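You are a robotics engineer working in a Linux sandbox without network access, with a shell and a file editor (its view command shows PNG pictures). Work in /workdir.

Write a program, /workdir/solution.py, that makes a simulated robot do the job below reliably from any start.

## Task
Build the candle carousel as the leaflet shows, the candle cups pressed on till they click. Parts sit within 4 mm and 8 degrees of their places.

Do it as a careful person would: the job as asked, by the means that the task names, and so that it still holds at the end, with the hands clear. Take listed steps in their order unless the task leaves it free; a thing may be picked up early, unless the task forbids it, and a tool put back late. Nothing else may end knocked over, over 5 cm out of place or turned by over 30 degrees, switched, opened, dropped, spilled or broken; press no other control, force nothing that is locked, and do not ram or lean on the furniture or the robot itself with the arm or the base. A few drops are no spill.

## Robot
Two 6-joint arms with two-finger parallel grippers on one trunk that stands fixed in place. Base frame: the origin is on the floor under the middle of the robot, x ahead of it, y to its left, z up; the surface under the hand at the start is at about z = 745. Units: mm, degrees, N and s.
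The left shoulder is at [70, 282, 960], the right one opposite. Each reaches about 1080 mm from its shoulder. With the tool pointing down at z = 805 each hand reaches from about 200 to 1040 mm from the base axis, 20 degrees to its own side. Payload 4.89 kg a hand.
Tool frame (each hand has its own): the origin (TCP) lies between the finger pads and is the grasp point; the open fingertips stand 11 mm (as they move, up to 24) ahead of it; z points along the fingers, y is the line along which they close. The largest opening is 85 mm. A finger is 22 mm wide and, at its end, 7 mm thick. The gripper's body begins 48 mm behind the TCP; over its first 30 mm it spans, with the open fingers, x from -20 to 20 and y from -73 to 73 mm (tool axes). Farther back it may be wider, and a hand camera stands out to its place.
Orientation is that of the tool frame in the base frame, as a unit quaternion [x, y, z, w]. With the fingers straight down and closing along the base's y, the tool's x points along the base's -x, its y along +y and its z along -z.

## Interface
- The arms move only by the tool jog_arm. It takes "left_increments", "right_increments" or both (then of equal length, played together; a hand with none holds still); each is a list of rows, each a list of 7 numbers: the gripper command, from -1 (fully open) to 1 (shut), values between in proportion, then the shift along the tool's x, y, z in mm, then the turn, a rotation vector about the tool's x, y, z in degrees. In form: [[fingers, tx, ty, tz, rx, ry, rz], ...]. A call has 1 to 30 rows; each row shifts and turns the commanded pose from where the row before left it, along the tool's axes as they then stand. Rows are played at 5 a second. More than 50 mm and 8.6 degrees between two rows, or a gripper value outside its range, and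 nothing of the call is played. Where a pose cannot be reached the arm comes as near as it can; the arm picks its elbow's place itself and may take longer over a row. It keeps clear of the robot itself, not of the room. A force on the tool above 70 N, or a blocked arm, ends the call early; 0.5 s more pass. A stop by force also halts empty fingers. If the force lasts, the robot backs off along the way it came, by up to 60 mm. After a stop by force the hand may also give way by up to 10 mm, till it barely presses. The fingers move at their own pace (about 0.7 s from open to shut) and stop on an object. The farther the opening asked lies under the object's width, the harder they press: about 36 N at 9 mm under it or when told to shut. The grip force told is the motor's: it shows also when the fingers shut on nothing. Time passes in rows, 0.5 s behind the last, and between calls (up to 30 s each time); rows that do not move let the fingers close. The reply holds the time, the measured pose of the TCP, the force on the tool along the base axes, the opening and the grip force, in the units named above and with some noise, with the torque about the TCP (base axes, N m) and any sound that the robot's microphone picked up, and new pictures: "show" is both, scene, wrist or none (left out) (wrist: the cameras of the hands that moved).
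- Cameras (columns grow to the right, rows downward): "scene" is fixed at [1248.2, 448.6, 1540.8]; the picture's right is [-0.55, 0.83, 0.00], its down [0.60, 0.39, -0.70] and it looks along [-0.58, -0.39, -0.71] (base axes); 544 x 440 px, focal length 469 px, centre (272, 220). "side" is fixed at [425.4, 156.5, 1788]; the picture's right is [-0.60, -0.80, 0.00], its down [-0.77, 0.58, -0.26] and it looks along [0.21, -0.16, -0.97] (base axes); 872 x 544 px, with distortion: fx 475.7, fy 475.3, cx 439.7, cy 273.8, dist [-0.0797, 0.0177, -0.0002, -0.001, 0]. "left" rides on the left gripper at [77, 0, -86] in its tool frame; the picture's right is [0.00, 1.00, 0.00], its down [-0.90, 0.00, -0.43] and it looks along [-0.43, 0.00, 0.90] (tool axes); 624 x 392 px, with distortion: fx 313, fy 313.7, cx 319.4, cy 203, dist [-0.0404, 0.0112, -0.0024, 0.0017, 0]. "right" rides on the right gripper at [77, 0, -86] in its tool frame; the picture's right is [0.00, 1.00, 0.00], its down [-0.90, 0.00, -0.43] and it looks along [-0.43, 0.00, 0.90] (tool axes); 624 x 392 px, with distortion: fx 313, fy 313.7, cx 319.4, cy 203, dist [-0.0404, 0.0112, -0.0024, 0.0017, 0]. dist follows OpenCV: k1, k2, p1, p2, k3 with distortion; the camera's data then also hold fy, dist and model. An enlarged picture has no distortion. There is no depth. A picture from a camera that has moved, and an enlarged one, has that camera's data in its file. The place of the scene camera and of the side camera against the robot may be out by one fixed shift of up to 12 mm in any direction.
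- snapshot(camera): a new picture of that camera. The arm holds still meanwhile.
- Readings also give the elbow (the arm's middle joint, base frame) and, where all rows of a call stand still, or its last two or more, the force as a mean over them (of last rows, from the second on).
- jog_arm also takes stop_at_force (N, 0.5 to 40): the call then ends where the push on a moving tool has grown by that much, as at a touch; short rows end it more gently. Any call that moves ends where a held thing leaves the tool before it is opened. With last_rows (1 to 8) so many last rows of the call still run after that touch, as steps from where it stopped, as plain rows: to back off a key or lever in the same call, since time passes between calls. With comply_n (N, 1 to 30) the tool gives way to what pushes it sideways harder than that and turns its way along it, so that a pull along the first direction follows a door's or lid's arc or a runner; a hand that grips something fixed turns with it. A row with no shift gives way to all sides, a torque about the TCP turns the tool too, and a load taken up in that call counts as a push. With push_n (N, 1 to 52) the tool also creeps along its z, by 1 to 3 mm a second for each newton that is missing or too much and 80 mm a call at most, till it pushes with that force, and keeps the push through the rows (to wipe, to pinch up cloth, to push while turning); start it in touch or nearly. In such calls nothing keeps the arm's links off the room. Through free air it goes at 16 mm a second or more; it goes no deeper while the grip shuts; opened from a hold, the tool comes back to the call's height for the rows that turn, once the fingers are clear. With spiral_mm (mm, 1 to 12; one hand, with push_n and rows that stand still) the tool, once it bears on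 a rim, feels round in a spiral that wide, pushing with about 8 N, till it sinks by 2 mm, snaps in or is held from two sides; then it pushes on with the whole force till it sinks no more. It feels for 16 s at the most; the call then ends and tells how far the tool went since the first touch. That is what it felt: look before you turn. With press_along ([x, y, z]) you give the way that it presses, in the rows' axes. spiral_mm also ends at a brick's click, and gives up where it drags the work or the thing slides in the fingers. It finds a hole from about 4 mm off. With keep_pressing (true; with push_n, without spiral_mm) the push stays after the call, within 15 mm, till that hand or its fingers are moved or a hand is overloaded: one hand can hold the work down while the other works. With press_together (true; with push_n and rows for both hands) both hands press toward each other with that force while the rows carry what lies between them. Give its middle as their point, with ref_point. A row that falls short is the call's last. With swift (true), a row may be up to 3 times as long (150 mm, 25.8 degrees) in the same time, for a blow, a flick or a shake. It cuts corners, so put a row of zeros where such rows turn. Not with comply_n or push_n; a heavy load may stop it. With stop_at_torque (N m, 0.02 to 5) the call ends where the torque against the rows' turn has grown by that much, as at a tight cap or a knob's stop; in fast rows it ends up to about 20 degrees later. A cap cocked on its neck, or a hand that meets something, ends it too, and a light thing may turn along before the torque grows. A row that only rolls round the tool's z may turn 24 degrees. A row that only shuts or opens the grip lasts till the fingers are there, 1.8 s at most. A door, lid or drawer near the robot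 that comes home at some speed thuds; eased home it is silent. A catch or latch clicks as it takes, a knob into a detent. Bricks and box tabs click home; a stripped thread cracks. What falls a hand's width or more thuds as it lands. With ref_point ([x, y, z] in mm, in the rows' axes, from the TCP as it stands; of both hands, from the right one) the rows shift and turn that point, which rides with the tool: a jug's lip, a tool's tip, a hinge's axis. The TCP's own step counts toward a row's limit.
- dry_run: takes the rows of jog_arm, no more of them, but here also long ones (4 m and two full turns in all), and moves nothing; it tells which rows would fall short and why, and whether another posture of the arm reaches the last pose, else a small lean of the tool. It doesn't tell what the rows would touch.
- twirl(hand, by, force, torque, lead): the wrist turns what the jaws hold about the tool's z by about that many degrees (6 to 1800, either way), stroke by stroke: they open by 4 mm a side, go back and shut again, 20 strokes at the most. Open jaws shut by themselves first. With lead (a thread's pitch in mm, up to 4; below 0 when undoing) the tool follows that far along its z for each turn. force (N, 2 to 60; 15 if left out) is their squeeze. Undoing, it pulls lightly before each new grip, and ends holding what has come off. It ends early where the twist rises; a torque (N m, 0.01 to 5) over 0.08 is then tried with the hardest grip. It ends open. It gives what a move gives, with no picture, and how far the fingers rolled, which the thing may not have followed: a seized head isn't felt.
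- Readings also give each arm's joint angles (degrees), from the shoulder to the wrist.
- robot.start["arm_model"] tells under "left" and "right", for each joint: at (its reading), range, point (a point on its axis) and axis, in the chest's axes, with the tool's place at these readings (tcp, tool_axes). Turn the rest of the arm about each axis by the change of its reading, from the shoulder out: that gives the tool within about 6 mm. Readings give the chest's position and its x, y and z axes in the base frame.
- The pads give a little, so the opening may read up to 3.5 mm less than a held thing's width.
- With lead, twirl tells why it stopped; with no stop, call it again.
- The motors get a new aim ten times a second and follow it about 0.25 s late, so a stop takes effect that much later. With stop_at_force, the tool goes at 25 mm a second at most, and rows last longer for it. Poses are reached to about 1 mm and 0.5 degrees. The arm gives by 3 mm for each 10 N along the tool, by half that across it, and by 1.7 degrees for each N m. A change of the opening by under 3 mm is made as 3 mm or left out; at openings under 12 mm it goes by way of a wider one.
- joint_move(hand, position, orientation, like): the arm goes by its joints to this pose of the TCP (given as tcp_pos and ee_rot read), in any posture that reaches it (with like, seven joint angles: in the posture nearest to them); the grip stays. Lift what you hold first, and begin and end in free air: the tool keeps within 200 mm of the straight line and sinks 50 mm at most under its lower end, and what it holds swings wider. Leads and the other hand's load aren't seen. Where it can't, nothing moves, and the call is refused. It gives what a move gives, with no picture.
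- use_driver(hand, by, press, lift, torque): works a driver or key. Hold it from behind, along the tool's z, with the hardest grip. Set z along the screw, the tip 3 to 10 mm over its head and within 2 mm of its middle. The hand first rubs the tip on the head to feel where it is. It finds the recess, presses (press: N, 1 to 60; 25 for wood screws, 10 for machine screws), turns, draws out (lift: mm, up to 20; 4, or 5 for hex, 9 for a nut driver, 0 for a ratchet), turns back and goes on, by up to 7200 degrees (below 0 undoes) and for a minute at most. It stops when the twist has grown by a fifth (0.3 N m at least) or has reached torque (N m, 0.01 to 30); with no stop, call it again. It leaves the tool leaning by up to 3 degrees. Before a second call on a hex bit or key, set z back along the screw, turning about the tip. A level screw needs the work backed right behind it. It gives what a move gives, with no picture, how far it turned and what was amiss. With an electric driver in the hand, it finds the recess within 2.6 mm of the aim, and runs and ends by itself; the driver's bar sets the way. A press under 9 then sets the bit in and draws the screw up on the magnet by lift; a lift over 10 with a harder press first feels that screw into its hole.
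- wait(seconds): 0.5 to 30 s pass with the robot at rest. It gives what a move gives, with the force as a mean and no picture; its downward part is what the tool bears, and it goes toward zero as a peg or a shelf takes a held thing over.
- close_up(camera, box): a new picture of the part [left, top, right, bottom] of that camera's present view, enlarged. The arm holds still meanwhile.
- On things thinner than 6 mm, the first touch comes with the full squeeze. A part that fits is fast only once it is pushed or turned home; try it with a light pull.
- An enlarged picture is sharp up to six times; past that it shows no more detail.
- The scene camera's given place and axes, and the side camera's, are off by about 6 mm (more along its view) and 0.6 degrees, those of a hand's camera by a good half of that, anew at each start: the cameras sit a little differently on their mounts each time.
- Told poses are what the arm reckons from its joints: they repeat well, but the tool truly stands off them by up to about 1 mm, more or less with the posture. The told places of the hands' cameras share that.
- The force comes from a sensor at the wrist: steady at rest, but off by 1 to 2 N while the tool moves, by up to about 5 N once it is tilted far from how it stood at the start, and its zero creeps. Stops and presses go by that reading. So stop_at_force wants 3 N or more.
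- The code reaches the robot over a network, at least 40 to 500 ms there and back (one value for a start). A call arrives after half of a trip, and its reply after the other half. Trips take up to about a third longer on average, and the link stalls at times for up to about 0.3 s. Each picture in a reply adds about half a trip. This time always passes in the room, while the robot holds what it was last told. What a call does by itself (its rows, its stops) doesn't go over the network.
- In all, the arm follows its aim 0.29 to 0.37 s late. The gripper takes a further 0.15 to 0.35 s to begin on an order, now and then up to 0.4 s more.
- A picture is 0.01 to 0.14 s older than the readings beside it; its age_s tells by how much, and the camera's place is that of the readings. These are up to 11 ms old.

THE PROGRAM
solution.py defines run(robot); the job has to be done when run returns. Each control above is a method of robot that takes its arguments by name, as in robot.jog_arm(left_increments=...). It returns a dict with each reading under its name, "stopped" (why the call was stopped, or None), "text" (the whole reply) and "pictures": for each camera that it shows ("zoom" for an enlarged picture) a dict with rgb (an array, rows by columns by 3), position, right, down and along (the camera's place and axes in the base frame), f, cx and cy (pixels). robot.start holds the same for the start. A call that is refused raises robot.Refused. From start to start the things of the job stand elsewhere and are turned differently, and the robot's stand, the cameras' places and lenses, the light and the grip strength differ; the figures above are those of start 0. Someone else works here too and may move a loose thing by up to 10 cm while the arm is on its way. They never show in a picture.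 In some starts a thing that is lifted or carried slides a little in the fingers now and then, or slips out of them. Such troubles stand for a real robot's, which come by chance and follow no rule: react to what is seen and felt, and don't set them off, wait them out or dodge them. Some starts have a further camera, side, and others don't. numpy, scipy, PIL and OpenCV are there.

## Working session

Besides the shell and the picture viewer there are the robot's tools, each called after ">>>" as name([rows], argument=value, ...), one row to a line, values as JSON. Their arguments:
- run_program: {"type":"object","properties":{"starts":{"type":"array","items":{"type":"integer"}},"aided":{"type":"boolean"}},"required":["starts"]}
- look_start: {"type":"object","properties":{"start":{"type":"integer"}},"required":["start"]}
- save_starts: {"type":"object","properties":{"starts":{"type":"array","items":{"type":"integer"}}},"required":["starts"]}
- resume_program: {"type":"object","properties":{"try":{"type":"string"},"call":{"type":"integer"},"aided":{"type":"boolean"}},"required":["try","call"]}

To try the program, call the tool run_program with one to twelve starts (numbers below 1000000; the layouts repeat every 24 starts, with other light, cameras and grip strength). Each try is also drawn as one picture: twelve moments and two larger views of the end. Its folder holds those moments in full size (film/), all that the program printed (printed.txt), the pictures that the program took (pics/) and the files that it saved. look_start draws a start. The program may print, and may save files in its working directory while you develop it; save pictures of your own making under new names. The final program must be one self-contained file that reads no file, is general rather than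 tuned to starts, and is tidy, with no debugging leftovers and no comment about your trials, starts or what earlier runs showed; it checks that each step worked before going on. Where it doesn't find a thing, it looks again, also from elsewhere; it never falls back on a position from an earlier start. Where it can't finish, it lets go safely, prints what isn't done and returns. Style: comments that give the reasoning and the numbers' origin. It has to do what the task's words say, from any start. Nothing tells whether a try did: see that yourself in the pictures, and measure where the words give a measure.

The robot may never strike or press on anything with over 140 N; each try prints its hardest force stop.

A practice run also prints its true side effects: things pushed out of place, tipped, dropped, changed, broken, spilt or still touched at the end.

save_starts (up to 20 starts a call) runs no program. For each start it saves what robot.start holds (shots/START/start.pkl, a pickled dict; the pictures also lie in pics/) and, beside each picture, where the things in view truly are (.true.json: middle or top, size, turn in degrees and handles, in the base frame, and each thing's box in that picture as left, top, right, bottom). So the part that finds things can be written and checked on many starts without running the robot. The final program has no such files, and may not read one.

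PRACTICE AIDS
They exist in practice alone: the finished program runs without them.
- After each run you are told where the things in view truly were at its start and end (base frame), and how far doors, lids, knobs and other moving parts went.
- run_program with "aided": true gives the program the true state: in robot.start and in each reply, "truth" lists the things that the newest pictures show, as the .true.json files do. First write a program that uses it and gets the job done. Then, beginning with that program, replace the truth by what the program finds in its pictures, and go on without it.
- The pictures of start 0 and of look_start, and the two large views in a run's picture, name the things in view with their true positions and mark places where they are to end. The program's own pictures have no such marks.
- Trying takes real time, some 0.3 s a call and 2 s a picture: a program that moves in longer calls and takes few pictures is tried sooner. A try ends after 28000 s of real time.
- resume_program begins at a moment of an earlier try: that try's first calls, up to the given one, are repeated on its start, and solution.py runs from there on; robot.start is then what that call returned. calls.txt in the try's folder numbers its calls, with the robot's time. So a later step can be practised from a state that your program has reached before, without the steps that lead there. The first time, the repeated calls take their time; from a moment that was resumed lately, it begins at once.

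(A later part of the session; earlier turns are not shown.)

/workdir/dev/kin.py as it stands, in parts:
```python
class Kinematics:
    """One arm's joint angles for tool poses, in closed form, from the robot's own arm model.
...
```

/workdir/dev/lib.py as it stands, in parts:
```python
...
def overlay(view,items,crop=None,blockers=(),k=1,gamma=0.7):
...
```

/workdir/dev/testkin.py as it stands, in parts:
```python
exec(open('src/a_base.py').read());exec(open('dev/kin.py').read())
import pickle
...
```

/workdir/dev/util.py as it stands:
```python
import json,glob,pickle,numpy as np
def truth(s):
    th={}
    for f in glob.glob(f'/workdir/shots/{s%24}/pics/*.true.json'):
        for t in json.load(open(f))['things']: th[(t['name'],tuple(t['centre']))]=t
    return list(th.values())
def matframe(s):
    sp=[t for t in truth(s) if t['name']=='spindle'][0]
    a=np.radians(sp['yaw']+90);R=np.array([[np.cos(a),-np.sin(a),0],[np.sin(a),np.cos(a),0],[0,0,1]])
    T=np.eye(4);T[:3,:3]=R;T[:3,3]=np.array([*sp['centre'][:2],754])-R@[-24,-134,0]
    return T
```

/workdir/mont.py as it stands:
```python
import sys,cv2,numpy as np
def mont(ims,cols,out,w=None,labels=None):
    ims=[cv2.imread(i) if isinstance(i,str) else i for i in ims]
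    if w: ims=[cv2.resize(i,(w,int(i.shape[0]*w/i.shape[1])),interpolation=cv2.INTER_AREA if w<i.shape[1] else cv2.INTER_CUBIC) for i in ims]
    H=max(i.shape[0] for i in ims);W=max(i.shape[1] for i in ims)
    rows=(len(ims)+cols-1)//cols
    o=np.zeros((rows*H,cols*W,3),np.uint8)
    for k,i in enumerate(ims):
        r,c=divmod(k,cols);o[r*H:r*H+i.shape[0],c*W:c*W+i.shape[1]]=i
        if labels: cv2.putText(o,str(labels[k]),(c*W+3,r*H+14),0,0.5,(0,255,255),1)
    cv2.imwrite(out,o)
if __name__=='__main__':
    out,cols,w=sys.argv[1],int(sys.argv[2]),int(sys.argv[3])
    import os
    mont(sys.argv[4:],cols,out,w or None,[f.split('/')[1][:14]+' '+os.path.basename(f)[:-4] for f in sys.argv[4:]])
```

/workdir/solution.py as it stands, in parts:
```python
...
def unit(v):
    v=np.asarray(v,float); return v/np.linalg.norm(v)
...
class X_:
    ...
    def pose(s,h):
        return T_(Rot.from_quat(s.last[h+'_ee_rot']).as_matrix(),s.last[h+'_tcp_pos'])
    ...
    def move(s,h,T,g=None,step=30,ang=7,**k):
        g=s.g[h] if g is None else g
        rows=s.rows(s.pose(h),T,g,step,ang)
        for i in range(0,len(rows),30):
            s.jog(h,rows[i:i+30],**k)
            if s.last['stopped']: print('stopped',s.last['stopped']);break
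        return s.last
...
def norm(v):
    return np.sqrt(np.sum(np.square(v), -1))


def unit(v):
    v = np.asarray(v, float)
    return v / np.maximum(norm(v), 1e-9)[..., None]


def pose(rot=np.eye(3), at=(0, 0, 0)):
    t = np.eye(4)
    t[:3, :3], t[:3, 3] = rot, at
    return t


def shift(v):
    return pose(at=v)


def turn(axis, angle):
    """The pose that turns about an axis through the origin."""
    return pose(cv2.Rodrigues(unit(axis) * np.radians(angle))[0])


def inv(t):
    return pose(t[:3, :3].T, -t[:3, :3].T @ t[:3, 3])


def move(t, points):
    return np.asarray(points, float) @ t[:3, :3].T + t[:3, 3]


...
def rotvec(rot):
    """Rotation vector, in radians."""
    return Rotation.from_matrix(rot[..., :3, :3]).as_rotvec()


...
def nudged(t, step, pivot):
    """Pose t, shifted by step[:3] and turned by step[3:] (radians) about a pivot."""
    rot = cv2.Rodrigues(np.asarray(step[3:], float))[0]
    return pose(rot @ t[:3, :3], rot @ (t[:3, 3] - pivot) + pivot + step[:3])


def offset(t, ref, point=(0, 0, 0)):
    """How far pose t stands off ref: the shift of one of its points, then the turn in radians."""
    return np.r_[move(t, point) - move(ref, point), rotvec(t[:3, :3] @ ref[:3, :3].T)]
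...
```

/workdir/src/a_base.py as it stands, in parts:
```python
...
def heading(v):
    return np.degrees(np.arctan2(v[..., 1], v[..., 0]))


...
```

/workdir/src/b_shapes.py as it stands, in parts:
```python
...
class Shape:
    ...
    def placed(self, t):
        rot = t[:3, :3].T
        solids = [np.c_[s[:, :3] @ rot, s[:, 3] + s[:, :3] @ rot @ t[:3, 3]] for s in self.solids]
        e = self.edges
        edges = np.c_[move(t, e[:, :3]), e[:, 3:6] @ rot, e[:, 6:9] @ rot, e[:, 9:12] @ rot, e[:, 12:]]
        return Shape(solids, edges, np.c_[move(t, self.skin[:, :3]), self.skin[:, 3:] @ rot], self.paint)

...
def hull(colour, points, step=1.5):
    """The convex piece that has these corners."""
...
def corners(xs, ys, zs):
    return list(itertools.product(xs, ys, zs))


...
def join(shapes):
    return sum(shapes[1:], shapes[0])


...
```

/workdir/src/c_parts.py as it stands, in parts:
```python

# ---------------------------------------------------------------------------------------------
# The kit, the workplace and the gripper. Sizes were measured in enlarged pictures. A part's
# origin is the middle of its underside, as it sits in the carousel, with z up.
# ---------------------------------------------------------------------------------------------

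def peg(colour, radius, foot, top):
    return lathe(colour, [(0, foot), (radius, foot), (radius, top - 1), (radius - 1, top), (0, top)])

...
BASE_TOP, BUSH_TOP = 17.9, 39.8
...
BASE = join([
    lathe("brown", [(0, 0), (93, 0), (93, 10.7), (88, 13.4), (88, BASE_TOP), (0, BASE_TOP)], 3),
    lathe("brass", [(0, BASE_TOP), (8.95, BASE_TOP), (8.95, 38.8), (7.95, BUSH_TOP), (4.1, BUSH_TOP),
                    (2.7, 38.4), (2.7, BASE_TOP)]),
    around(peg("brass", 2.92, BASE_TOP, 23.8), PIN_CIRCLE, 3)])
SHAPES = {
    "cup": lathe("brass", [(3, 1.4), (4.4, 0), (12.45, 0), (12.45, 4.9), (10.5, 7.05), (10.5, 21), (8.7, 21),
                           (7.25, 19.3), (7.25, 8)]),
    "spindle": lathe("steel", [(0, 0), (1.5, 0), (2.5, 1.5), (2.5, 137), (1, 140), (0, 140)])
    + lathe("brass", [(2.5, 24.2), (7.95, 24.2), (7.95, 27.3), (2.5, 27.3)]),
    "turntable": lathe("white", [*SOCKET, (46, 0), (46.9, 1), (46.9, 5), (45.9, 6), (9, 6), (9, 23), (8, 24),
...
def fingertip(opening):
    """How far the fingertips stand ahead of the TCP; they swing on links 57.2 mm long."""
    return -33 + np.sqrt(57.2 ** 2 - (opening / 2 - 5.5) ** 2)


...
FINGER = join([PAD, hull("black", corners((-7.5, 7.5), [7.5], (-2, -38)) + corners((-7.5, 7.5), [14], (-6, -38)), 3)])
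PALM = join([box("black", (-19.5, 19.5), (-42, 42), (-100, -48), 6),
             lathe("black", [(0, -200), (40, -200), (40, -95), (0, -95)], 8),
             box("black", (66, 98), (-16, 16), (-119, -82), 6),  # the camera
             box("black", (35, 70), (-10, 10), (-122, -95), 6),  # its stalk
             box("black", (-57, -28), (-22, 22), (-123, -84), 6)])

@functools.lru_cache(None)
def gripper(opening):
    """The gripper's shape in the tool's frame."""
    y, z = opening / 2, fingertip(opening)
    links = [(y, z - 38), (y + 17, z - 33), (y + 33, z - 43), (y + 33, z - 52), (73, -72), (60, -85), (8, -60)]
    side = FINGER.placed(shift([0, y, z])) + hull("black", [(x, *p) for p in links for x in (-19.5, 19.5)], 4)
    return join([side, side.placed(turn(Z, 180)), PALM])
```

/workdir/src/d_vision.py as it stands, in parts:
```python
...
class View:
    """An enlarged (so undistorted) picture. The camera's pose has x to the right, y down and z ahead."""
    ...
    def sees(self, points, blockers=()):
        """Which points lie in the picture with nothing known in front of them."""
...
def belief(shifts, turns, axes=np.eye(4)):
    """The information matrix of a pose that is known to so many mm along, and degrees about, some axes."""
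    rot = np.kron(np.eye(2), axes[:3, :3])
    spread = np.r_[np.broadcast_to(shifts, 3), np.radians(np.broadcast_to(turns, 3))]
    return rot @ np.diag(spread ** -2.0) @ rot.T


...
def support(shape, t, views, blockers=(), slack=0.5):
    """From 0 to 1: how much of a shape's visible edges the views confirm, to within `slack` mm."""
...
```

View /workdir/tmp/a.png

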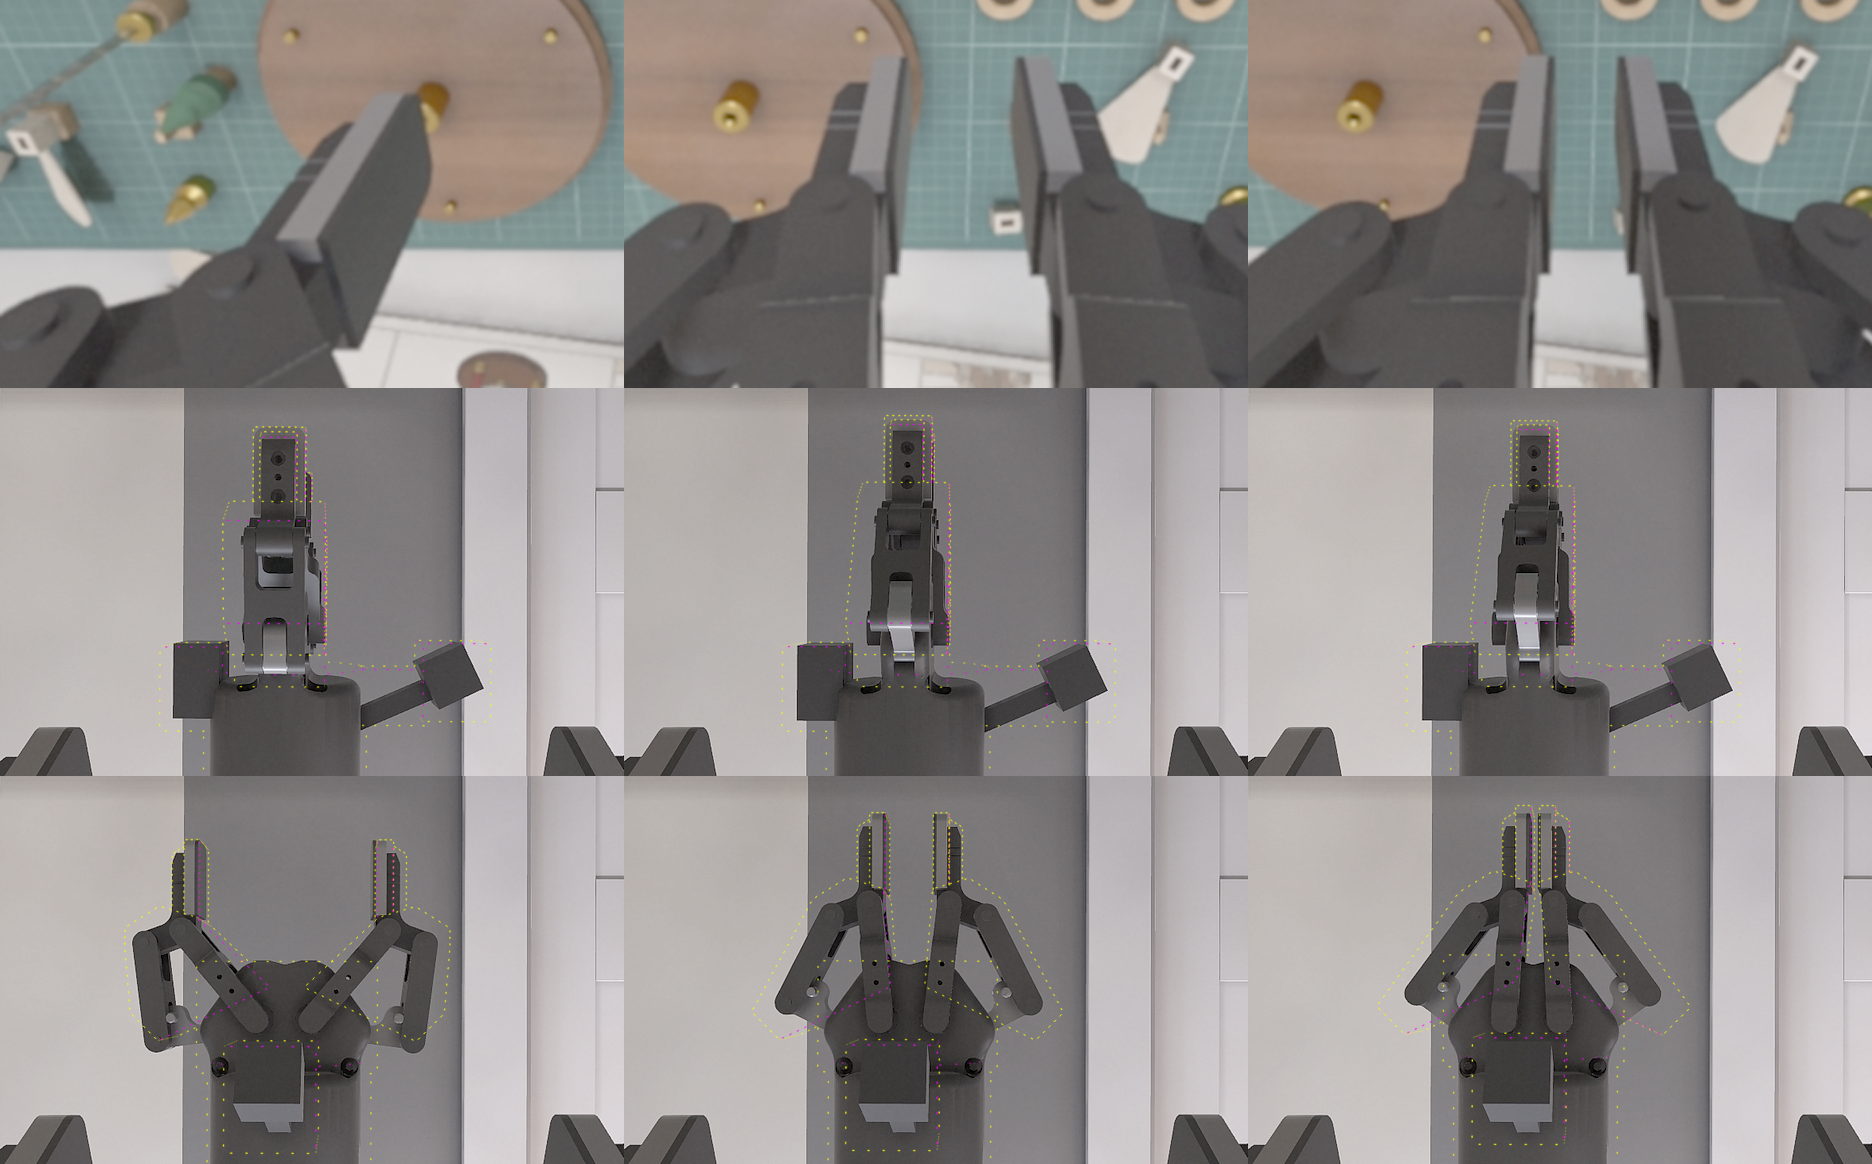

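```bash
cd /workdir && python3 - <<'E'
s=open('src/c_parts.py').read()
a=s.index("@functools.lru_cache(None)\ndef gripper")
s=s[:a]+'''@functools.lru_cache(None)
def fingers(opening):
    """Both fingers with their links, in the tool's frame."""
    y, z = opening / 2, fingertip(opening)
    links = [(y, z - 38), (y + 17, z - 35), (y + 33, z - 44), (y + 33, z - 52),
             (65 + opening / 12, -68 - opening / 4), (58, -80 - opening / 6), (8, -60)]
    side = FINGER.placed(shift([0, y, z])) + hull("black", [(x, *p) for p in links for x in (-19.5, 19.5)], 4)
    return side + side.placed(turn(Z, 180))


@functools.lru_cache(None)
def gripper(opening):
    return fingers(opening) + PALM
'''
open('src/c_parts.py','w').write(s)
k=open('dev/kin.py').read()
open('src/e_arm.py','w').write('''

# ---------------------------------------------------------------------------------------------
# One arm with its gripper and camera.
# ---------------------------------------------------------------------------------------------

'''+k+'''

# The hand camera in the tool's frame, as the robot's description gives it.
CAMERA = pose(np.column_stack([Y, np.cross(unit([-0.431, 0, 0.902]), Y), unit([-0.431, 0, 0.902])]), [77, 0, -86])


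def between(a, b, step=40.0, angle=8.0):
    """The poses of a straight, evenly turning move from a to b, without a."""
    spin = rotvec(b[:3, :3] @ a[:3, :3].T)
    run = b[:3, 3] - a[:3, 3]
    n = int(max(1, np.ceil(norm(run) / step), np.ceil(np.degrees(norm(spin)) / angle)))
    return [pose(cv2.Rodrigues(spin * k / n)[0] @ a[:3, :3], a[:3, 3] + run * k / n) for k in range(1, n + 1)]


def zoom_box(camera, lens, points, margin=1.15):
    """The part of a camera's picture that holds these points; at least a sixth, which is still sharp."""
    q = move(inv(camera), points)
    uv = [lens["cx"], lens["cy"]] + lens["f"] * q[:, :2] / np.maximum(q[:, 2:], 1)
    size = np.array(lens["rgb"].shape[1::-1], float)
    low, high = np.clip(uv.min(0), 0, size), np.clip(uv.max(0), 0, size)
    half = size / 2 * np.clip(np.max(margin * (high - low) / size), 1 / 6, 1)
    middle = np.clip((low + high) / 2, half, size - half)
    return [int(round(v)) for v in (*(middle - half), *(middle + half))]


class Arm:
    def __init__(self, robot, name):
        self.robot, self.name = robot, name
        start = robot.start
        chest = pose(np.array(start["chest axes"]).T, start["chest position"])
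        self.kin = Kinematics(start["arm_model"][name], chest)
        self.lens = start["pictures"][name]
        self.mount = np.eye(4)  # how the camera truly sits, against how it is told to
        self.read(start)
        self.aim, self.doubt = self.at, np.ones(2)
        self.asked = self.opening
        self.heard = ""

    def read(self, reply):
        def value(key):
            return np.array(reply[f"{self.name}_{key}"], float)
        self.at = pose(Rotation.from_quat(value("ee_rot")).as_matrix(), value("tcp_pos"))
        self.force = value("force")
        self.opening = float(value("grip_width"))
        self.squeeze = float(value("grasp_force"))
        self.stopped = reply.get("stopped")
        self.text = reply.get("text", "")

    def jog(self, path, opening=None, **options):
        """Plays a list of tool poses, one to a row. Tells whether it ran to its end."""
        if opening is not None:
            self.asked = opening
        grip = float(np.clip(1 - self.asked / 42.5, -1, 1))
        for first in range(0, len(path), 30):
            poses = [self.aim, *path[first:first + 30]]
            steps = [inv(a) @ b for a, b in zip(poses, poses[1:])]
            rows = [[grip, *s[:3, 3].tolist(), *np.degrees(rotvec(s)).tolist()] for s in steps]
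            self.read(self.robot.jog_arm(**{f"{self.name}_increments": rows}, **options))
            self.track(poses[-1], norm(poses[-1][:3, 3] - poses[0][:3, 3]), "push_n" in options)
            if self.stopped:
                return False
        return True

    def track(self, sent, distance, pushed):
        """Keeps the pose that the robot is commanded to, from which the next rows count.

        The arm settles up to 0.5 mm and 0.25 degrees off that pose, so each reading is only
        averaged in. After a stop or a push the robot itself starts anew from the measured pose.
        """
        miss = offset(self.at, sent)
        if self.stopped or pushed or norm(miss[:3]) > 2.5:
            self.aim, self.doubt = self.at, np.array([0.3, 0.3])
            return
        # Variances in units of a reading's own. A doubt about the axes grows into one about the place.
        self.doubt += [0.05 + self.doubt[1] * (distance / 100) ** 2, 0.02]
        gain = self.doubt / (self.doubt + 1)
        self.aim, self.doubt = nudged(sent, miss * np.repeat(gain, 3), sent[:3, 3]), gain

    def go(self, goal, step=40.0, **options):
        return self.jog(between(self.aim, goal, step), **options)

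    def grip(self, opening):
        """Opens or shuts the fingers and waits for them."""
        self.jog([self.aim] * 3, opening)

    def camera(self, tool):
        return tool @ CAMERA @ self.mount

    def look(self, points=None):
        """A picture of these points, or of all that the camera sees."""
        width, height = self.lens["rgb"].shape[1::-1]
        area = [0, 0, width, height] if points is None else zoom_box(self.camera(self.at), self.lens, points)
        picture = self.robot.close_up(camera=self.name, box=area)["pictures"]["zoom"]
        return View(picture, self.mount, [(fingers(round(self.opening)), self.at)])
''')
E
cat > dev/build.py <<'E'
import sys,glob
src=''.join(open(f).read() for f in sorted(glob.glob('/workdir/src/*.py')))
for f in sys.argv[1:]: src+='\n\n'+open(f).read()
open('/workdir/solution.py','w').write(src)
E
cat > dev/xlib.py <<'E'
import pickle
np.set_printoptions(precision=2,suppress=True,linewidth=170)
LOG=open('log.txt','w');VIEWS=[]
def log(*a): print(*a,file=LOG,flush=True)
DOWN=pose(np.diag([-1.,1,-1]))
def P(t): return f"{t[:3,3]} {np.degrees(rotvec(t))}"
def st(a,tag):
    extra=[l for l in a.text.split('\n') if not l.startswith(('left_','right_','chest','clock'))]
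    log(tag,a.at[:3,3],'F',a.force,'w',a.opening,'sq',a.squeeze,'|',' / '.join(extra))
def cube(c,r): return np.array(c)+r*np.array(corners((-1,1),(-1,1),(-1,1)))
def hop(a,goal,z=960,opening=None):
    u=a.aim.copy();u[2,3]=max(z,u[2,3]);w=goal.copy();w[2,3]=max(z,w[2,3])
    if not a.jog(between(a.aim,u)+between(u,w)+between(w,goal),opening): st(a,'HOP STOP')
def views(a,pts,tool,offs=((-30,-60,-80),(-30,60,-80),(0,0,-70)),z=0):
    out=[]
    for k,o in enumerate(offs):
        g=tool@shift(o)
        hop(a,g,z if k==0 else 0)
        out.append(a.look(pts))
    return out
def keep(tag,vs,items):
    for v in vs: v.slopes={}
    VIEWS.append((tag,[dict(rgb=v.rgb,camera=v.camera,told=v.told,f=v.f,centre=v.centre) for v in vs],items));pickle.dump(VIEWS,open('views.pkl','wb'))
def measure(a,kind,guess,tool,z=0,prior=(5,(2,2,10)),reach=4,**k):
    S=BASE if kind=='base' else SHAPES[kind]
    vs=views(a,move(guess,S.corners)+0,tool,z=z,**k);t=fit(S,guess,vs,belief(*prior),reach)
    log('fit',kind,P(t),'sup %.2f'%support(S,t,vs));keep('m'+kind,vs,[(kind,t)]);return t
def inhand(a,kind,h):
    S=SHAPES[kind];g=a.at@h;v=a.look(move(g,cube(S.middle,0)[:1]*0+S.corners));t=fit(S,g,[v],belief((.7,.5,.7),(1,2,2),a.at),2)
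    log('inhand',kind,'d',offset(inv(a.at)@t,h)*[1,1,1,57.3,57.3,57.3],'sup %.2f'%support(S,t,[v]));keep('h'+kind,[v],[(kind,t)]);return inv(a.at)@t
def pick(a,kind,t,tool,width,lift=40):
    a.grip(width+14);hop(a,shift(25*Z)@tool,0);a.go(tool,5,stop_at_force=8);st(a,'at grasp')
    h=inv(a.at)@t;a.grip(0);st(a,'shut');a.go(shift(lift*Z)@tool,10);st(a,'lifted');return h
def lower(a,h,seat,above,over=2,force=6,err=(0,0,0)):
    g=shift(err)@seat@inv(h);a.go(shift(above*Z)@g,10);st(a,'over');a.go(shift(-over*Z)@g,3,stop_at_force=force)
    st(a,'lowered');log('   part vs seat',offset(a.at@h,seat)*[1,1,1,57.3,57.3,57.3])
def press(a,h,seat,n,rows=5,**k):
    a.jog([a.aim]*rows,push_n=n,press_along=(-a.aim[2,:3]).tolist(),**k);st(a,f'push {n} {k}');log('   part vs seat',offset(a.at@h,seat)*[1,1,1,57.3,57.3,57.3])
def mounts(L,R):
    L.mount=pose(cv2.Rodrigues(np.radians([-.25,.08,-.28]))[0],[1.58,-.43,-.09]);R.mount=pose(cv2.Rodrigues(np.radians([.24,.36,.27]))[0],[-.39,3.97,.96])
E
cat > dev/x1.py <<'E'
def run(robot):
    L,R=Arm(robot,'left'),Arm(robot,'right');mounts(L,R)
    hop(R,shift([450,-286,1080])@DOWN)
    b=measure(L,'base',shift([810,-10,754.6]),shift([790,0,850])@DOWN,z=1000)
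    tool=shift([693,226.7,790])@DOWN
    c=measure(L,'cup',shift([693,226.7,754.6]),tool,z=930)
    tool=shift(c[:3,3]+(8+fingertip(21))*Z)@DOWN
    h=pick(L,'cup',c,tool,21);h=inhand(L,'cup',h)
    seat=b@turn(Z,120)@shift([74,0,BASE_TOP])@turn(Z,-120)
    hop(L,shift(30*Z)@seat@inv(h),880);h=inhand(L,'cup',h)
    lower(L,h,seat,10)
    for n in (10,20,30,45): press(L,h,seat,n)
    L.grip(35);st(L,'open');L.go(shift(40*Z)@L.aim,10)
    measure(L,'cup',seat,seat@inv(h))
    hop(L,shift([450,286,1080])@DOWN,opening=85)
    # spindle
    b=measure(R,'base',shift([810,-10,754.6]),shift([790,0,870])@DOWN,z=1000)
    tool=shift([768,-144,885])@DOWN
    s=measure(R,'spindle',shift([765.9,-145.9,754.3])@turn([-.8,1.1,0],1.36),tool,z=1000,offs=((10,-60,-50),(10,60,-50),(30,0,-50)))
    tool=s@shift([0,0,130])@DOWN
    h=pick(R,'spindle',s,tool,5,50);h=inhand(R,'spindle',h)
    seat=b@shift([0,0,BUSH_TOP-24.2])
    hop(R,shift(45*Z)@seat@inv(h),0);h=inhand(R,'spindle',h)
    lower(R,h,seat,30)
    for n in (10,20): press(R,h,seat,n)
    R.go(shift(3*Z)@R.aim,1);st(R,'pull');R.go(shift(-3*Z)@R.aim,1,stop_at_force=6);st(R,'back')
    R.grip(20);R.go(shift(50*Z)@R.aim,10)
    s=measure(R,'spindle',seat,seat@inv(h),offs=((10,-60,-50),(10,60,-50),(30,0,-50)))
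    hop(R,shift([450,-286,1080])@DOWN,opening=85)
E
python3 dev/build.py dev/xlib.py dev/x1.py && python3 -c "import solution"
```

```text
(no output)
```

>>> run_program(starts=[48], aided=true)

```text
start 48: the program ran to its end; ended at 119 s after 71 calls; force stops 0; side effects: none; picture: runs/009_start48/film.png
truly, at the start (base frame, mm): chime candle middle [674.0, 168.0, 782.0], turned 9.0 degrees; chime candle middle [900.0, 334.0, 782.0], turned -55.0 degrees; chime candle middle [683.0, 40.0, 782.0], turned -28.0 degrees; spindle middle [766.0, -144.0, 824.0], turned -90.0 degrees; turntable middle [714.0, 368.0, 766.0], turned 1.0 degrees; fir tree middle [811.0, -132.0, 778.0], turned 150.0 degrees; fir tree middle [885.0, -389.0, 778.0], turned 55.0 degrees; fir tree middle [796.0, -387.0, 778.0], turned -24.0 degrees; fan hub middle [648.0, -320.0, 770.0], turned 89.0 degrees; fan vane middle [904.0, 160.0, 760.0], turned 88.0 degrees; fan vane middle [818.0, 203.0, 765.0], turned -25.0 degrees; fan vane middle [826.0, 338.0, 760.0], turned 159.0 degrees; fan vane middle [864.0, -231.0, 771.0], turned -2.0 degrees; fan vane middle [880.0, -301.0, 760.0], turned -59.0 degrees; fan vane middle [961.0, -178.0, 751.0], turned -89.0 degrees; finial middle [886.0, -166.0, 770.0], turned -107.0 degrees
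truly, at the end (base frame, mm): chime candle middle [674.0, 168.0, 782.0], turned 9.0 degrees; chime candle middle [900.0, 334.0, 782.0], turned -55.0 degrees; chime candle middle [683.0, 40.0, 782.0], turned -28.0 degrees; spindle middle [809.0, -5.0, 842.0], turned -87.0 degrees; turntable middle [714.0, 368.0, 766.0], turned 1.0 degrees; fir tree middle [811.0, -132.0, 778.0], turned 150.0 degrees; fir tree middle [885.0, -389.0, 778.0], turned 55.0 degrees; fir tree middle [796.0, -387.0, 778.0], turned -24.0 degrees; fan hub middle [648.0, -320.0, 770.0], turned 89.0 degrees; fan vane middle [904.0, 160.0, 760.0], turned 88.0 degrees; fan vane middle [818.0, 203.0, 765.0], turned -26.0 degrees; fan vane middle [826.0, 338.0, 760.0], turned 159.0 degrees; fan vane middle [864.0, -230.0, 771.0], turned 0.0 degrees; fan vane middle [880.0, -301.0, 760.0], turned -59.0 degrees; fan vane middle [961.0, -178.0, 751.0], turned -89.0 degrees; finial middle [886.0, -166.0, 770.0], turned -107.0 degrees
```

```bash
cd /workdir && cat runs/009_start48/log.txt | cut -c1-260; cat >> dev/lib.py <<'E'
def mkview(d):
    c=d['told'];v=View(dict(rgb=d['rgb'],position=c[:3,3],right=c[:3,0],down=c[:3,1],along=c[:3,2],f=d['f'],cx=d['centre'][0],cy=d['centre'][1]));v.camera=d['camera'];return v
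def getshape(k): return BASE if k=='base' else SHAPES[k]
E
cat > dev/sv.py <<'E'
from lib import *
V=pickle.load(open(f'/workdir/runs/{sys.argv[1]}/views.pkl','rb'))
sel=sys.argv[2:] 
ims=[];lab=[]
for i,(tag,vs,items) in enumerate(V):
    for j,d in enumerate(vs):
        if sel and str(i) not in sel and f'{i}.{j}' not in sel: continue
        if not sel and j: continue
        ims.append(overlay(mkview(d),[(getshape(k),t) for k,t in items]));lab.append(f'{i}.{j} {tag}')
mont(ims,4 if len(ims)>6 else 3,'/workdir/tmp/a.png',420 if len(ims)>6 else 560,lab)
E
cd dev && python3 sv.py 009_start48
```

```text
fit base [809.72 -10.8  754.36] [-0.15 -0.07  0.02] sup 0.85
fit cup [692.9  226.65 754.05] [-0.06 -0.12  0.07] sup 0.98
at grasp [692.8 227.  785.5] F [0.5 0.1 0.6] w 35.6 sq 0.1 | left joints allow a turn about the tool's z of: [180.0, -170.0]
shut [692.8 227.  785.7] F [0.5 0.  0.6] w 20.8 sq 40.5 | left joints allow a turn about the tool's z of: [180.0, -170.0]
lifted [692.8 227.2 825.8] F [ 0.1  0.3 -0.9] w 20.8 sq 41.1 | left joints allow a turn about the tool's z of: [180.0, -170.0]
inhand cup d [0.35 0.3  0.43 0.03 0.05 0.  ] sup 0.98
inhand cup d [ 0.05  0.27  0.12 -0.07  0.28 -0.  ] sup 0.95
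over [772.6  52.8 814. ] F [0.6 0.1 0.1] w 20.8 sq 40.7 | left joints allow a turn about the tool's z of: [190.0, -150.0]
lowered [772.7  53.4 809. ] F [0.2 0.5 0.2] w 20.8 sq 40.6 | left joints allow a turn about the tool's z of: [190.0, -150.0] / stopped in row 4 (left hand): the force on the tool changed by as much as was asked; the commanded pose now lies on the row's line, a
   part vs seat [-0.26  0.3   4.95  0.13  0.28  0.05]
push 10 {} [772.7  53.4 808.6] F [-2.5  1.7  9.6] w 20.8 sq 41.1 | left joints allow a turn about the tool's z of: [190.0, -150.0]
   part vs seat [-0.2   0.3   4.55  0.13  0.16  0.05]
push 20 {} [772.9  53.5 807.1] F [-4.8  2.8 18.9] w 20.8 sq 40.2 | left joints allow a turn about the tool's z of: [190.0, -150.0]
   part vs seat [ 0.    0.4   3.05  0.13  0.16 -0.06]
push 30 {} [773.3  53.3 803.2] F [-6.1  5.2 28.2] w 20.8 sq 40.9 | left joints allow a turn about the tool's z of: [190.0, -150.0] / heard: snap
   part vs seat [ 0.59  0.13 -0.85  0.01 -0.18 -0.18]
push 45 {} [773.6  53.1 802.8] F [-9.   6.3 43.5] w 20.8 sq 40.4 | left joints allow a turn about the tool's z of: [190.0, -150.0]
   part vs seat [ 0.96 -0.07 -1.25  0.01 -0.3  -0.06]
open [773.7  53.  803. ] F [ 0.4 -0.3  0. ] w 35.6 sq 0.1 | left joints allow a turn about the tool's z of: [190.0, -150.0]
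fit cup [773.74  57.24 769.37] [ 2.46 -2.16  2.19] sup 0.51
fit base [809.77  -6.29 754.17] [-0.03  0.14 -0.66] sup 0.81
fit spindle [ 766.22 -145.95  753.87] [-0.84  1.14 -2.77] sup 0.90
at grasp [ 769.2 -144.2  883.9] F [-0.4 -0.1  0.4] w 18.9 sq 0.2 | right joints allow a turn about the tool's z of: [160.0, -190.0]
shut [ 769.2 -144.2  884.1] F [-0.5  0.   0.4] w 4.8 sq 38.1 | right joints allow a turn about the tool's z of: [160.0, -190.0]
lifted [ 769.1 -144.2  934.3] F [ 0.3 -0.2 -1.2] w 4.8 sq 37.5 | right joints allow a turn about the tool's z of: [160.0, -190.0]
inhand spindle d [-0.19 -0.75  0.08  0.04 -0.14  0.  ] sup 0.82
inhand spindle d [ 0.67  0.18  0.26 -0.06  0.29 -0.  ] sup 0.88
over [810.6  -5.2 930.6] F [ 0.   0.4 -0.5] w 4.8 sq 37.7 | right joints allow a turn about the tool's z of: [150.0, -190.0]
lowered [810.4  -5.  901.9] F [-0.3 -0.6  0.8] w 4.8 sq 37.6 | right joints allow a turn about the tool's z of: [150.0, -190.0] / stopped in row 11 (right hand): the force on the tool changed by as much as was asked; the commanded pose now lies on the row's li
   part vs seat [ 0.55  0.71  1.71  0.03 -0.34 -0.05]
push 10 {} [810.5  -5.  901.9] F [-0.7 -0.9 10.9] w 4.8 sq 37.3 | right joints allow a turn about the tool's z of: [150.0, -190.0]
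   part vs seat [ 0.65  0.71  1.71  0.03 -0.34 -0.05]
push 20 {} [811.4  -4.9 901.9] F [-2.1 -0.6 19.2] w 4.8 sq 37.8 | right joints allow a turn about the tool's z of: [150.0, -190.0]
   part vs seat [ 1.81  1.07  1.71  0.14 -0.45 -0.05]
pull [811.3  -4.8 901.9] F [-0.3 -0.6 15.4] w 4.8 sq 37.5 | right joints allow a turn about the tool's z of: [150.0, -190.0]
back [811.3  -4.7 901.9] F [-0.7 -0.2 18.5] w 4.8 sq 37.5 | right joints allow a turn about the tool's z of: [150.0, -190.0]
fit spindle [810.43  -6.11 771.81] [-0.04  0.02 -4.02] sup 0.88
```

View /workdir/tmp/a.png

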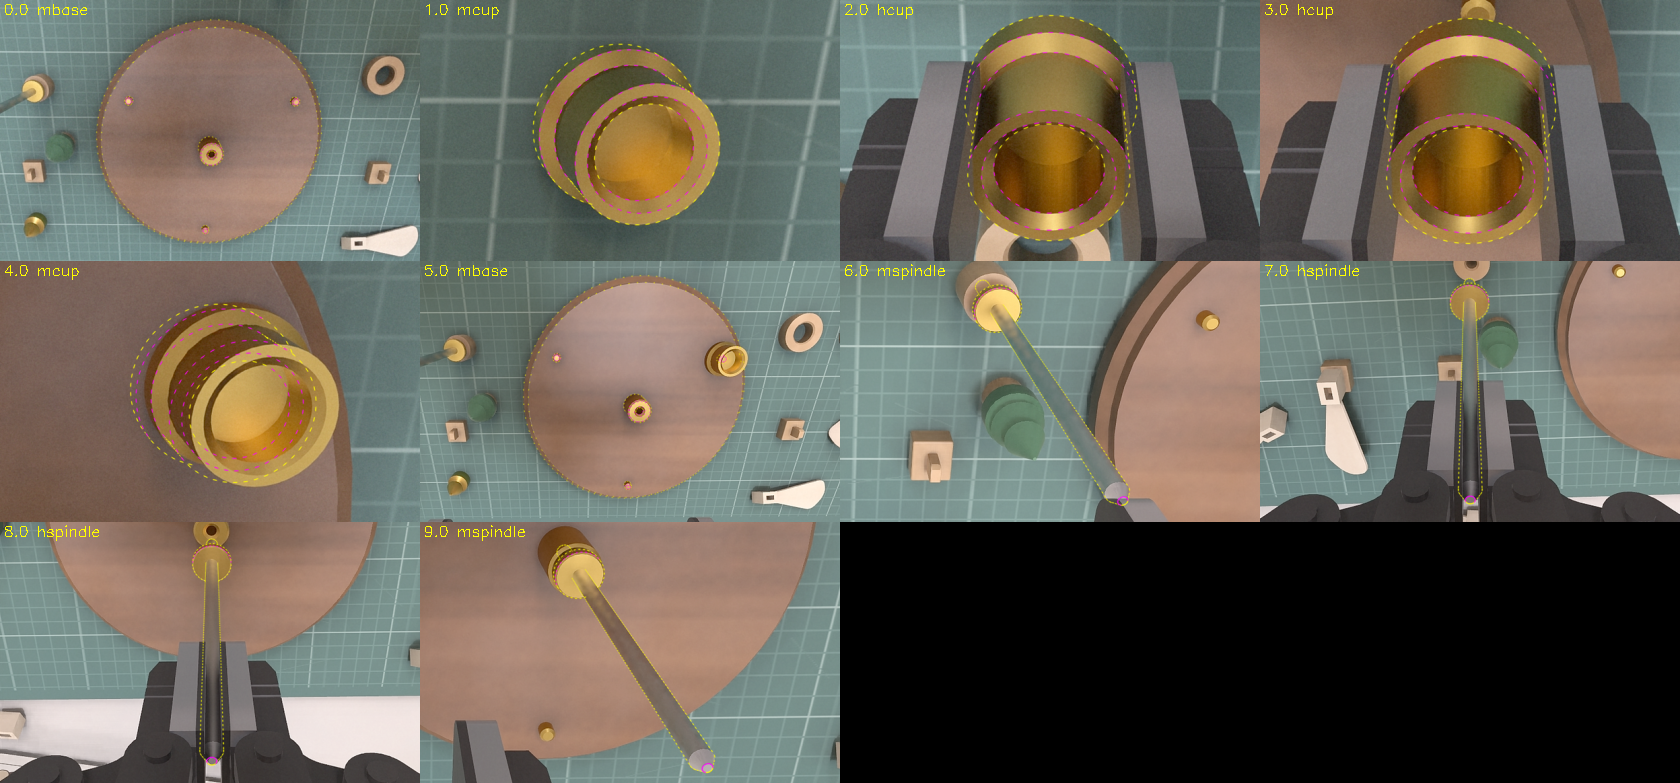

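```bash
cd /workdir/dev && python3 - <<'E'
from lib import *
V=pickle.load(open('/workdir/runs/009_start48/views.pkl','rb'))
S=SHAPES['cup']
for j,d in enumerate(V[4][1]):
    v=mkview(d);best=max(((support(S,t,[v]),tuple(t[:3,3].round(2))) for t in [fit(S,shift([773+dx,53+dy,772.2]),[v],belief((5,5,.3),.3),3) for dx in(-4,0,4) for dy in(0,4,8,12)]))
    print(j,best)
E
sed -n 1,45p ../runs/009_start48/calls.txt | cut -c1-150 | sed -n 16,36p; grep -n "stopped in row 4" ../runs/009_start48/log.txt | cut -c130-600
```

```text
0 (np.float64(0.9907659039672435), (np.float64(772.83), np.float64(58.68), np.float64(772.22)))
1 (np.float64(0.9943817127447967), (np.float64(772.96), np.float64(58.75), np.float64(772.29)))
2 (np.float64(0.9773424364009587), (np.float64(772.93), np.float64(59.14), np.float64(772.25)))
16 25.2 s jog_arm
17 27.4 s jog_arm
18 29.3 s jog_arm
19 29.6 s close_up
20 32.5 s jog_arm
21 32.8 s close_up
22 34.3 s jog_arm
23 36.0 s jog_arm
24 37.9 s jog_arm
25 39.8 s jog_arm
26 41.8 s jog_arm
27 43.8 s jog_arm
28 46.7 s jog_arm
29 48.6 s jog_arm
30 50.6 s jog_arm
31 50.9 s close_up
32 53.2 s jog_arm
33 53.5 s close_up
34 55.4 s jog_arm
35 55.7 s close_up
36 59.8 s jog_arm
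stopped in row 4 (left hand): the force on the tool changed by as much as was asked; the commanded pose now lies on the row's line, as far along as the tool got
```

```bash
cd /workdir && python3 - <<'E'
s=open('dev/xlib.py').read()
s=s.replace("if not l.startswith(('left_','right_','chest','clock'))]","if not l.startswith(('left_','right_','chest','clock','left joints','right joints'))];extra=[l[:60] for l in extra]")
s+='''
class Resumed:
    def __init__(s,robot,start):
        s.r=robot;s.start={**pickle.load(open(f'/workdir/shots/{start}/start.pkl','rb')),**{k:v for k,v in robot.start.items() if k!='pictures'}}
    def __getattr__(s,k): return getattr(s.r,k)
def tilted(az,tilt): return turn(Z,az)@turn(Y,-tilt)@DOWN
def tru(a,name):
    o=a.robot.close_up(camera='scene',box=[0,0,544,440])
    for t in o['truth']['things'] if isinstance(o['truth'],dict) else o['truth']:
        if any(n in t['name'] for n in name) and abs(t['centre'][0]-810)<120 and abs(t['centre'][1]+8)<120: log('   truth',t['name'],t['centre'],t['yaw'],t['tilt'])
def guard(a,h,seat,n,depth=15,step=2):
    a.go(shift(-depth*Z)@a.aim,step,stop_at_force=n);st(a,f'guard {n}');log('   part vs seat',offset(a.at@h,seat)*[1,1,1,57.3,57.3,57.3])
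def release(a,w):
    a.grip(w);st(a,'open');a.go(shift(45*Z)@a.aim,10)
'''
open('dev/xlib.py','w').write(s)
E
cat > dev/x2.py <<'E'
def run(robot):
    robot=Resumed(robot,48)
    L,R=Arm(robot,'left'),Arm(robot,'right');mounts(L,R)
    rot=tilted(-10,35)
    t=measure(L,'turntable',shift([713.8,367.6,754.4])@turn(Z,30.8),shift([690,370,800])@tilted(-10,15),z=1000,reach=2)
    tool=shift(t[:3,3]+11*Z)@rot@shift([-5,0,-fingertip(18)])
    h=pick(L,'turntable',t,tool,18,30);h=inhand(L,'turntable',h)
    yaw=heading(t[:3,0]);seat=shift([810.4,-6.1,771.8+27.3])@turn(Z,yaw-30)
    hop(L,shift(135*Z)@seat@inv(h),960)
    s=shift([810.4,-6.1,771.8]);S=SHAPES['spindle']
    vs=views(L,move(s,S.corners),shift([0,0,135])@seat@inv(h),offs=((0,-60,-20),(0,60,-20),(-20,0,-50)))
    for v in vs: v.blockers.append((SHAPES['turntable'],v.blockers[0][1]@h))
    s=fit(S,s,vs,belief(3,.5),3);log('spindle',P(s),support(S,s,vs));keep('sp',vs,[('spindle',s)])
    seat=shift(move(s,[0,0,140])-112.7*Z)@turn(Z,yaw-30)
    hop(L,shift(125*Z)@seat@inv(h),0);h=inhand(L,'turntable',h)
    lower(L,h,seat,118)
    guard(L,h,seat,10)
    press(L,h,seat,15)
    L.jog([L.aim]*3);st(L,'still')
    for k in range(4): L.go(shift(3*Z)@L.aim,3);st(L,'up3')
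    guard(L,h,seat,4)
    release(L,32);tru(L,('turn','spin'))
    hop(L,shift([700,150,1000])@DOWN,1000)
    # candle
    tool=shift([683,40,820])@DOWN
    c=measure(L,'candle',shift([683,40,754.5]),tool,z=960)
    tool=shift(c[:3,3]+(28+fingertip(14))*Z)@DOWN
    h=pick(L,'candle',c,tool,14,60);h=inhand(L,'candle',h)
    cup=shift([772.9,58.7,772.2]);tool=shift(cup[:3,3]+8*Z)@turn(Z,30)@inv(h)
    vs=views(L,move(cup,SHAPES['cup'].corners),tool,z=900,offs=((-30,-30,-50),(-30,30,-50)))
    cup=fit(SHAPES['cup'],cup,vs,belief((3,3,1),.5),3);log('cup',P(cup));keep('cup',vs,[('cup',cup)])
    seat=shift(cup[:3,3]+8*Z)@turn(Z,30+heading(c[:3,0]))
    lower(L,h,seat,18,over=4);guard(L,h,seat,10);guard(L,h,seat,20)
    L.go(shift(3*Z)@L.aim,1);st(L,'pull');guard(L,h,seat,10)
    release(L,28);tru(L,('candle',))
    hop(L,shift([450,286,1080])@DOWN,1000,opening=85)
    # tree
    tt=measure(R,'turntable',shift([810.4,-6.1,799.1])@turn(Z,yaw-30),shift([790,-10,900])@DOWN,z=1000)
    tool=shift([811,-132,800])@DOWN
    c=measure(R,'tree',shift([811,-132,754.5]),tool,z=980)
    tool=shift(c[:3,3]+(13+fingertip(22))*Z)@DOWN
    h=pick(R,'tree',c,tool,22,80);h=inhand(R,'tree',h)
    seat=tt@turn(Z,240)@shift([33,0,6])@turn(Z,-240+60)
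    hop(R,shift(30*Z)@seat@inv(h),960);h=inhand(R,'tree',h)
    lower(R,h,seat,13);guard(R,h,seat,10);guard(R,h,seat,20)
    R.go(shift(3*Z)@R.aim,1);st(R,'pull');guard(R,h,seat,10)
    release(R,34);tru(R,('tree','turn','spin'))
    hop(R,shift([700,-200,1000])@DOWN,1000)
E
python3 dev/build.py dev/xlib.py dev/x2.py && python3 -c "import solution"; rm -f log.txt
```

```text
(no output)
```

>>> resume_program(try="009_start48", call=71, aided=true)

```text
start 48: the program ran to its end; ended at 279 s after 92 calls; force stops 0; side effects: none; picture: runs/010_start48/film.png
truly, at the start (base frame, mm): chime candle middle [674.0, 168.0, 782.0], turned 9.0 degrees; chime candle middle [900.0, 334.0, 782.0], turned -55.0 degrees; chime candle middle [683.0, 40.0, 782.0], turned -28.0 degrees; spindle middle [766.0, -144.0, 824.0], turned -90.0 degrees; turntable middle [714.0, 368.0, 766.0], turned 1.0 degrees; fir tree middle [811.0, -132.0, 778.0], turned 150.0 degrees; fir tree middle [885.0, -389.0, 778.0], turned 55.0 degrees; fir tree middle [796.0, -387.0, 778.0], turned -24.0 degrees; fan hub middle [648.0, -320.0, 770.0], turned 89.0 degrees; fan vane middle [904.0, 160.0, 760.0], turned 88.0 degrees; fan vane middle [818.0, 203.0, 765.0], turned -25.0 degrees; fan vane middle [826.0, 338.0, 760.0], turned 159.0 degrees; fan vane middle [864.0, -231.0, 771.0], turned -2.0 degrees; fan vane middle [880.0, -301.0, 760.0], turned -59.0 degrees; fan vane middle [961.0, -178.0, 751.0], turned -89.0 degrees; finial middle [886.0, -166.0, 770.0], turned -107.0 degrees
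truly, at the end (base frame, mm): chime candle middle [674.0, 168.0, 782.0], turned 9.0 degrees; chime candle middle [900.0, 334.0, 782.0], turned -55.0 degrees; chime candle middle [773.0, 60.0, 809.0], turned 1.0 degrees; spindle middle [810.0, -6.0, 842.0], turned -78.0 degrees; turntable middle [810.0, -5.0, 812.0], turned -20.0 degrees; fir tree middle [751.0, -56.0, 782.0], turned 51.0 degrees; fir tree middle [885.0, -389.0, 778.0], turned 55.0 degrees; fir tree middle [796.0, -387.0, 778.0], turned -24.0 degrees; fan hub middle [648.0, -320.0, 770.0], turned 89.0 degrees; fan vane middle [904.0, 160.0, 760.0], turned 88.0 degrees; fan vane middle [818.0, 202.0, 764.0], turned -26.0 degrees; fan vane middle [826.0, 338.0, 760.0], turned 159.0 degrees; fan vane middle [864.0, -230.0, 771.0], turned 0.0 degrees; fan vane middle [880.0, -301.0, 760.0], turned -59.0 degrees; fan vane middle [961.0, -178.0, 751.0], turned -89.0 degrees; finial middle [886.0, -166.0, 770.0], turned -107.0 degrees
```

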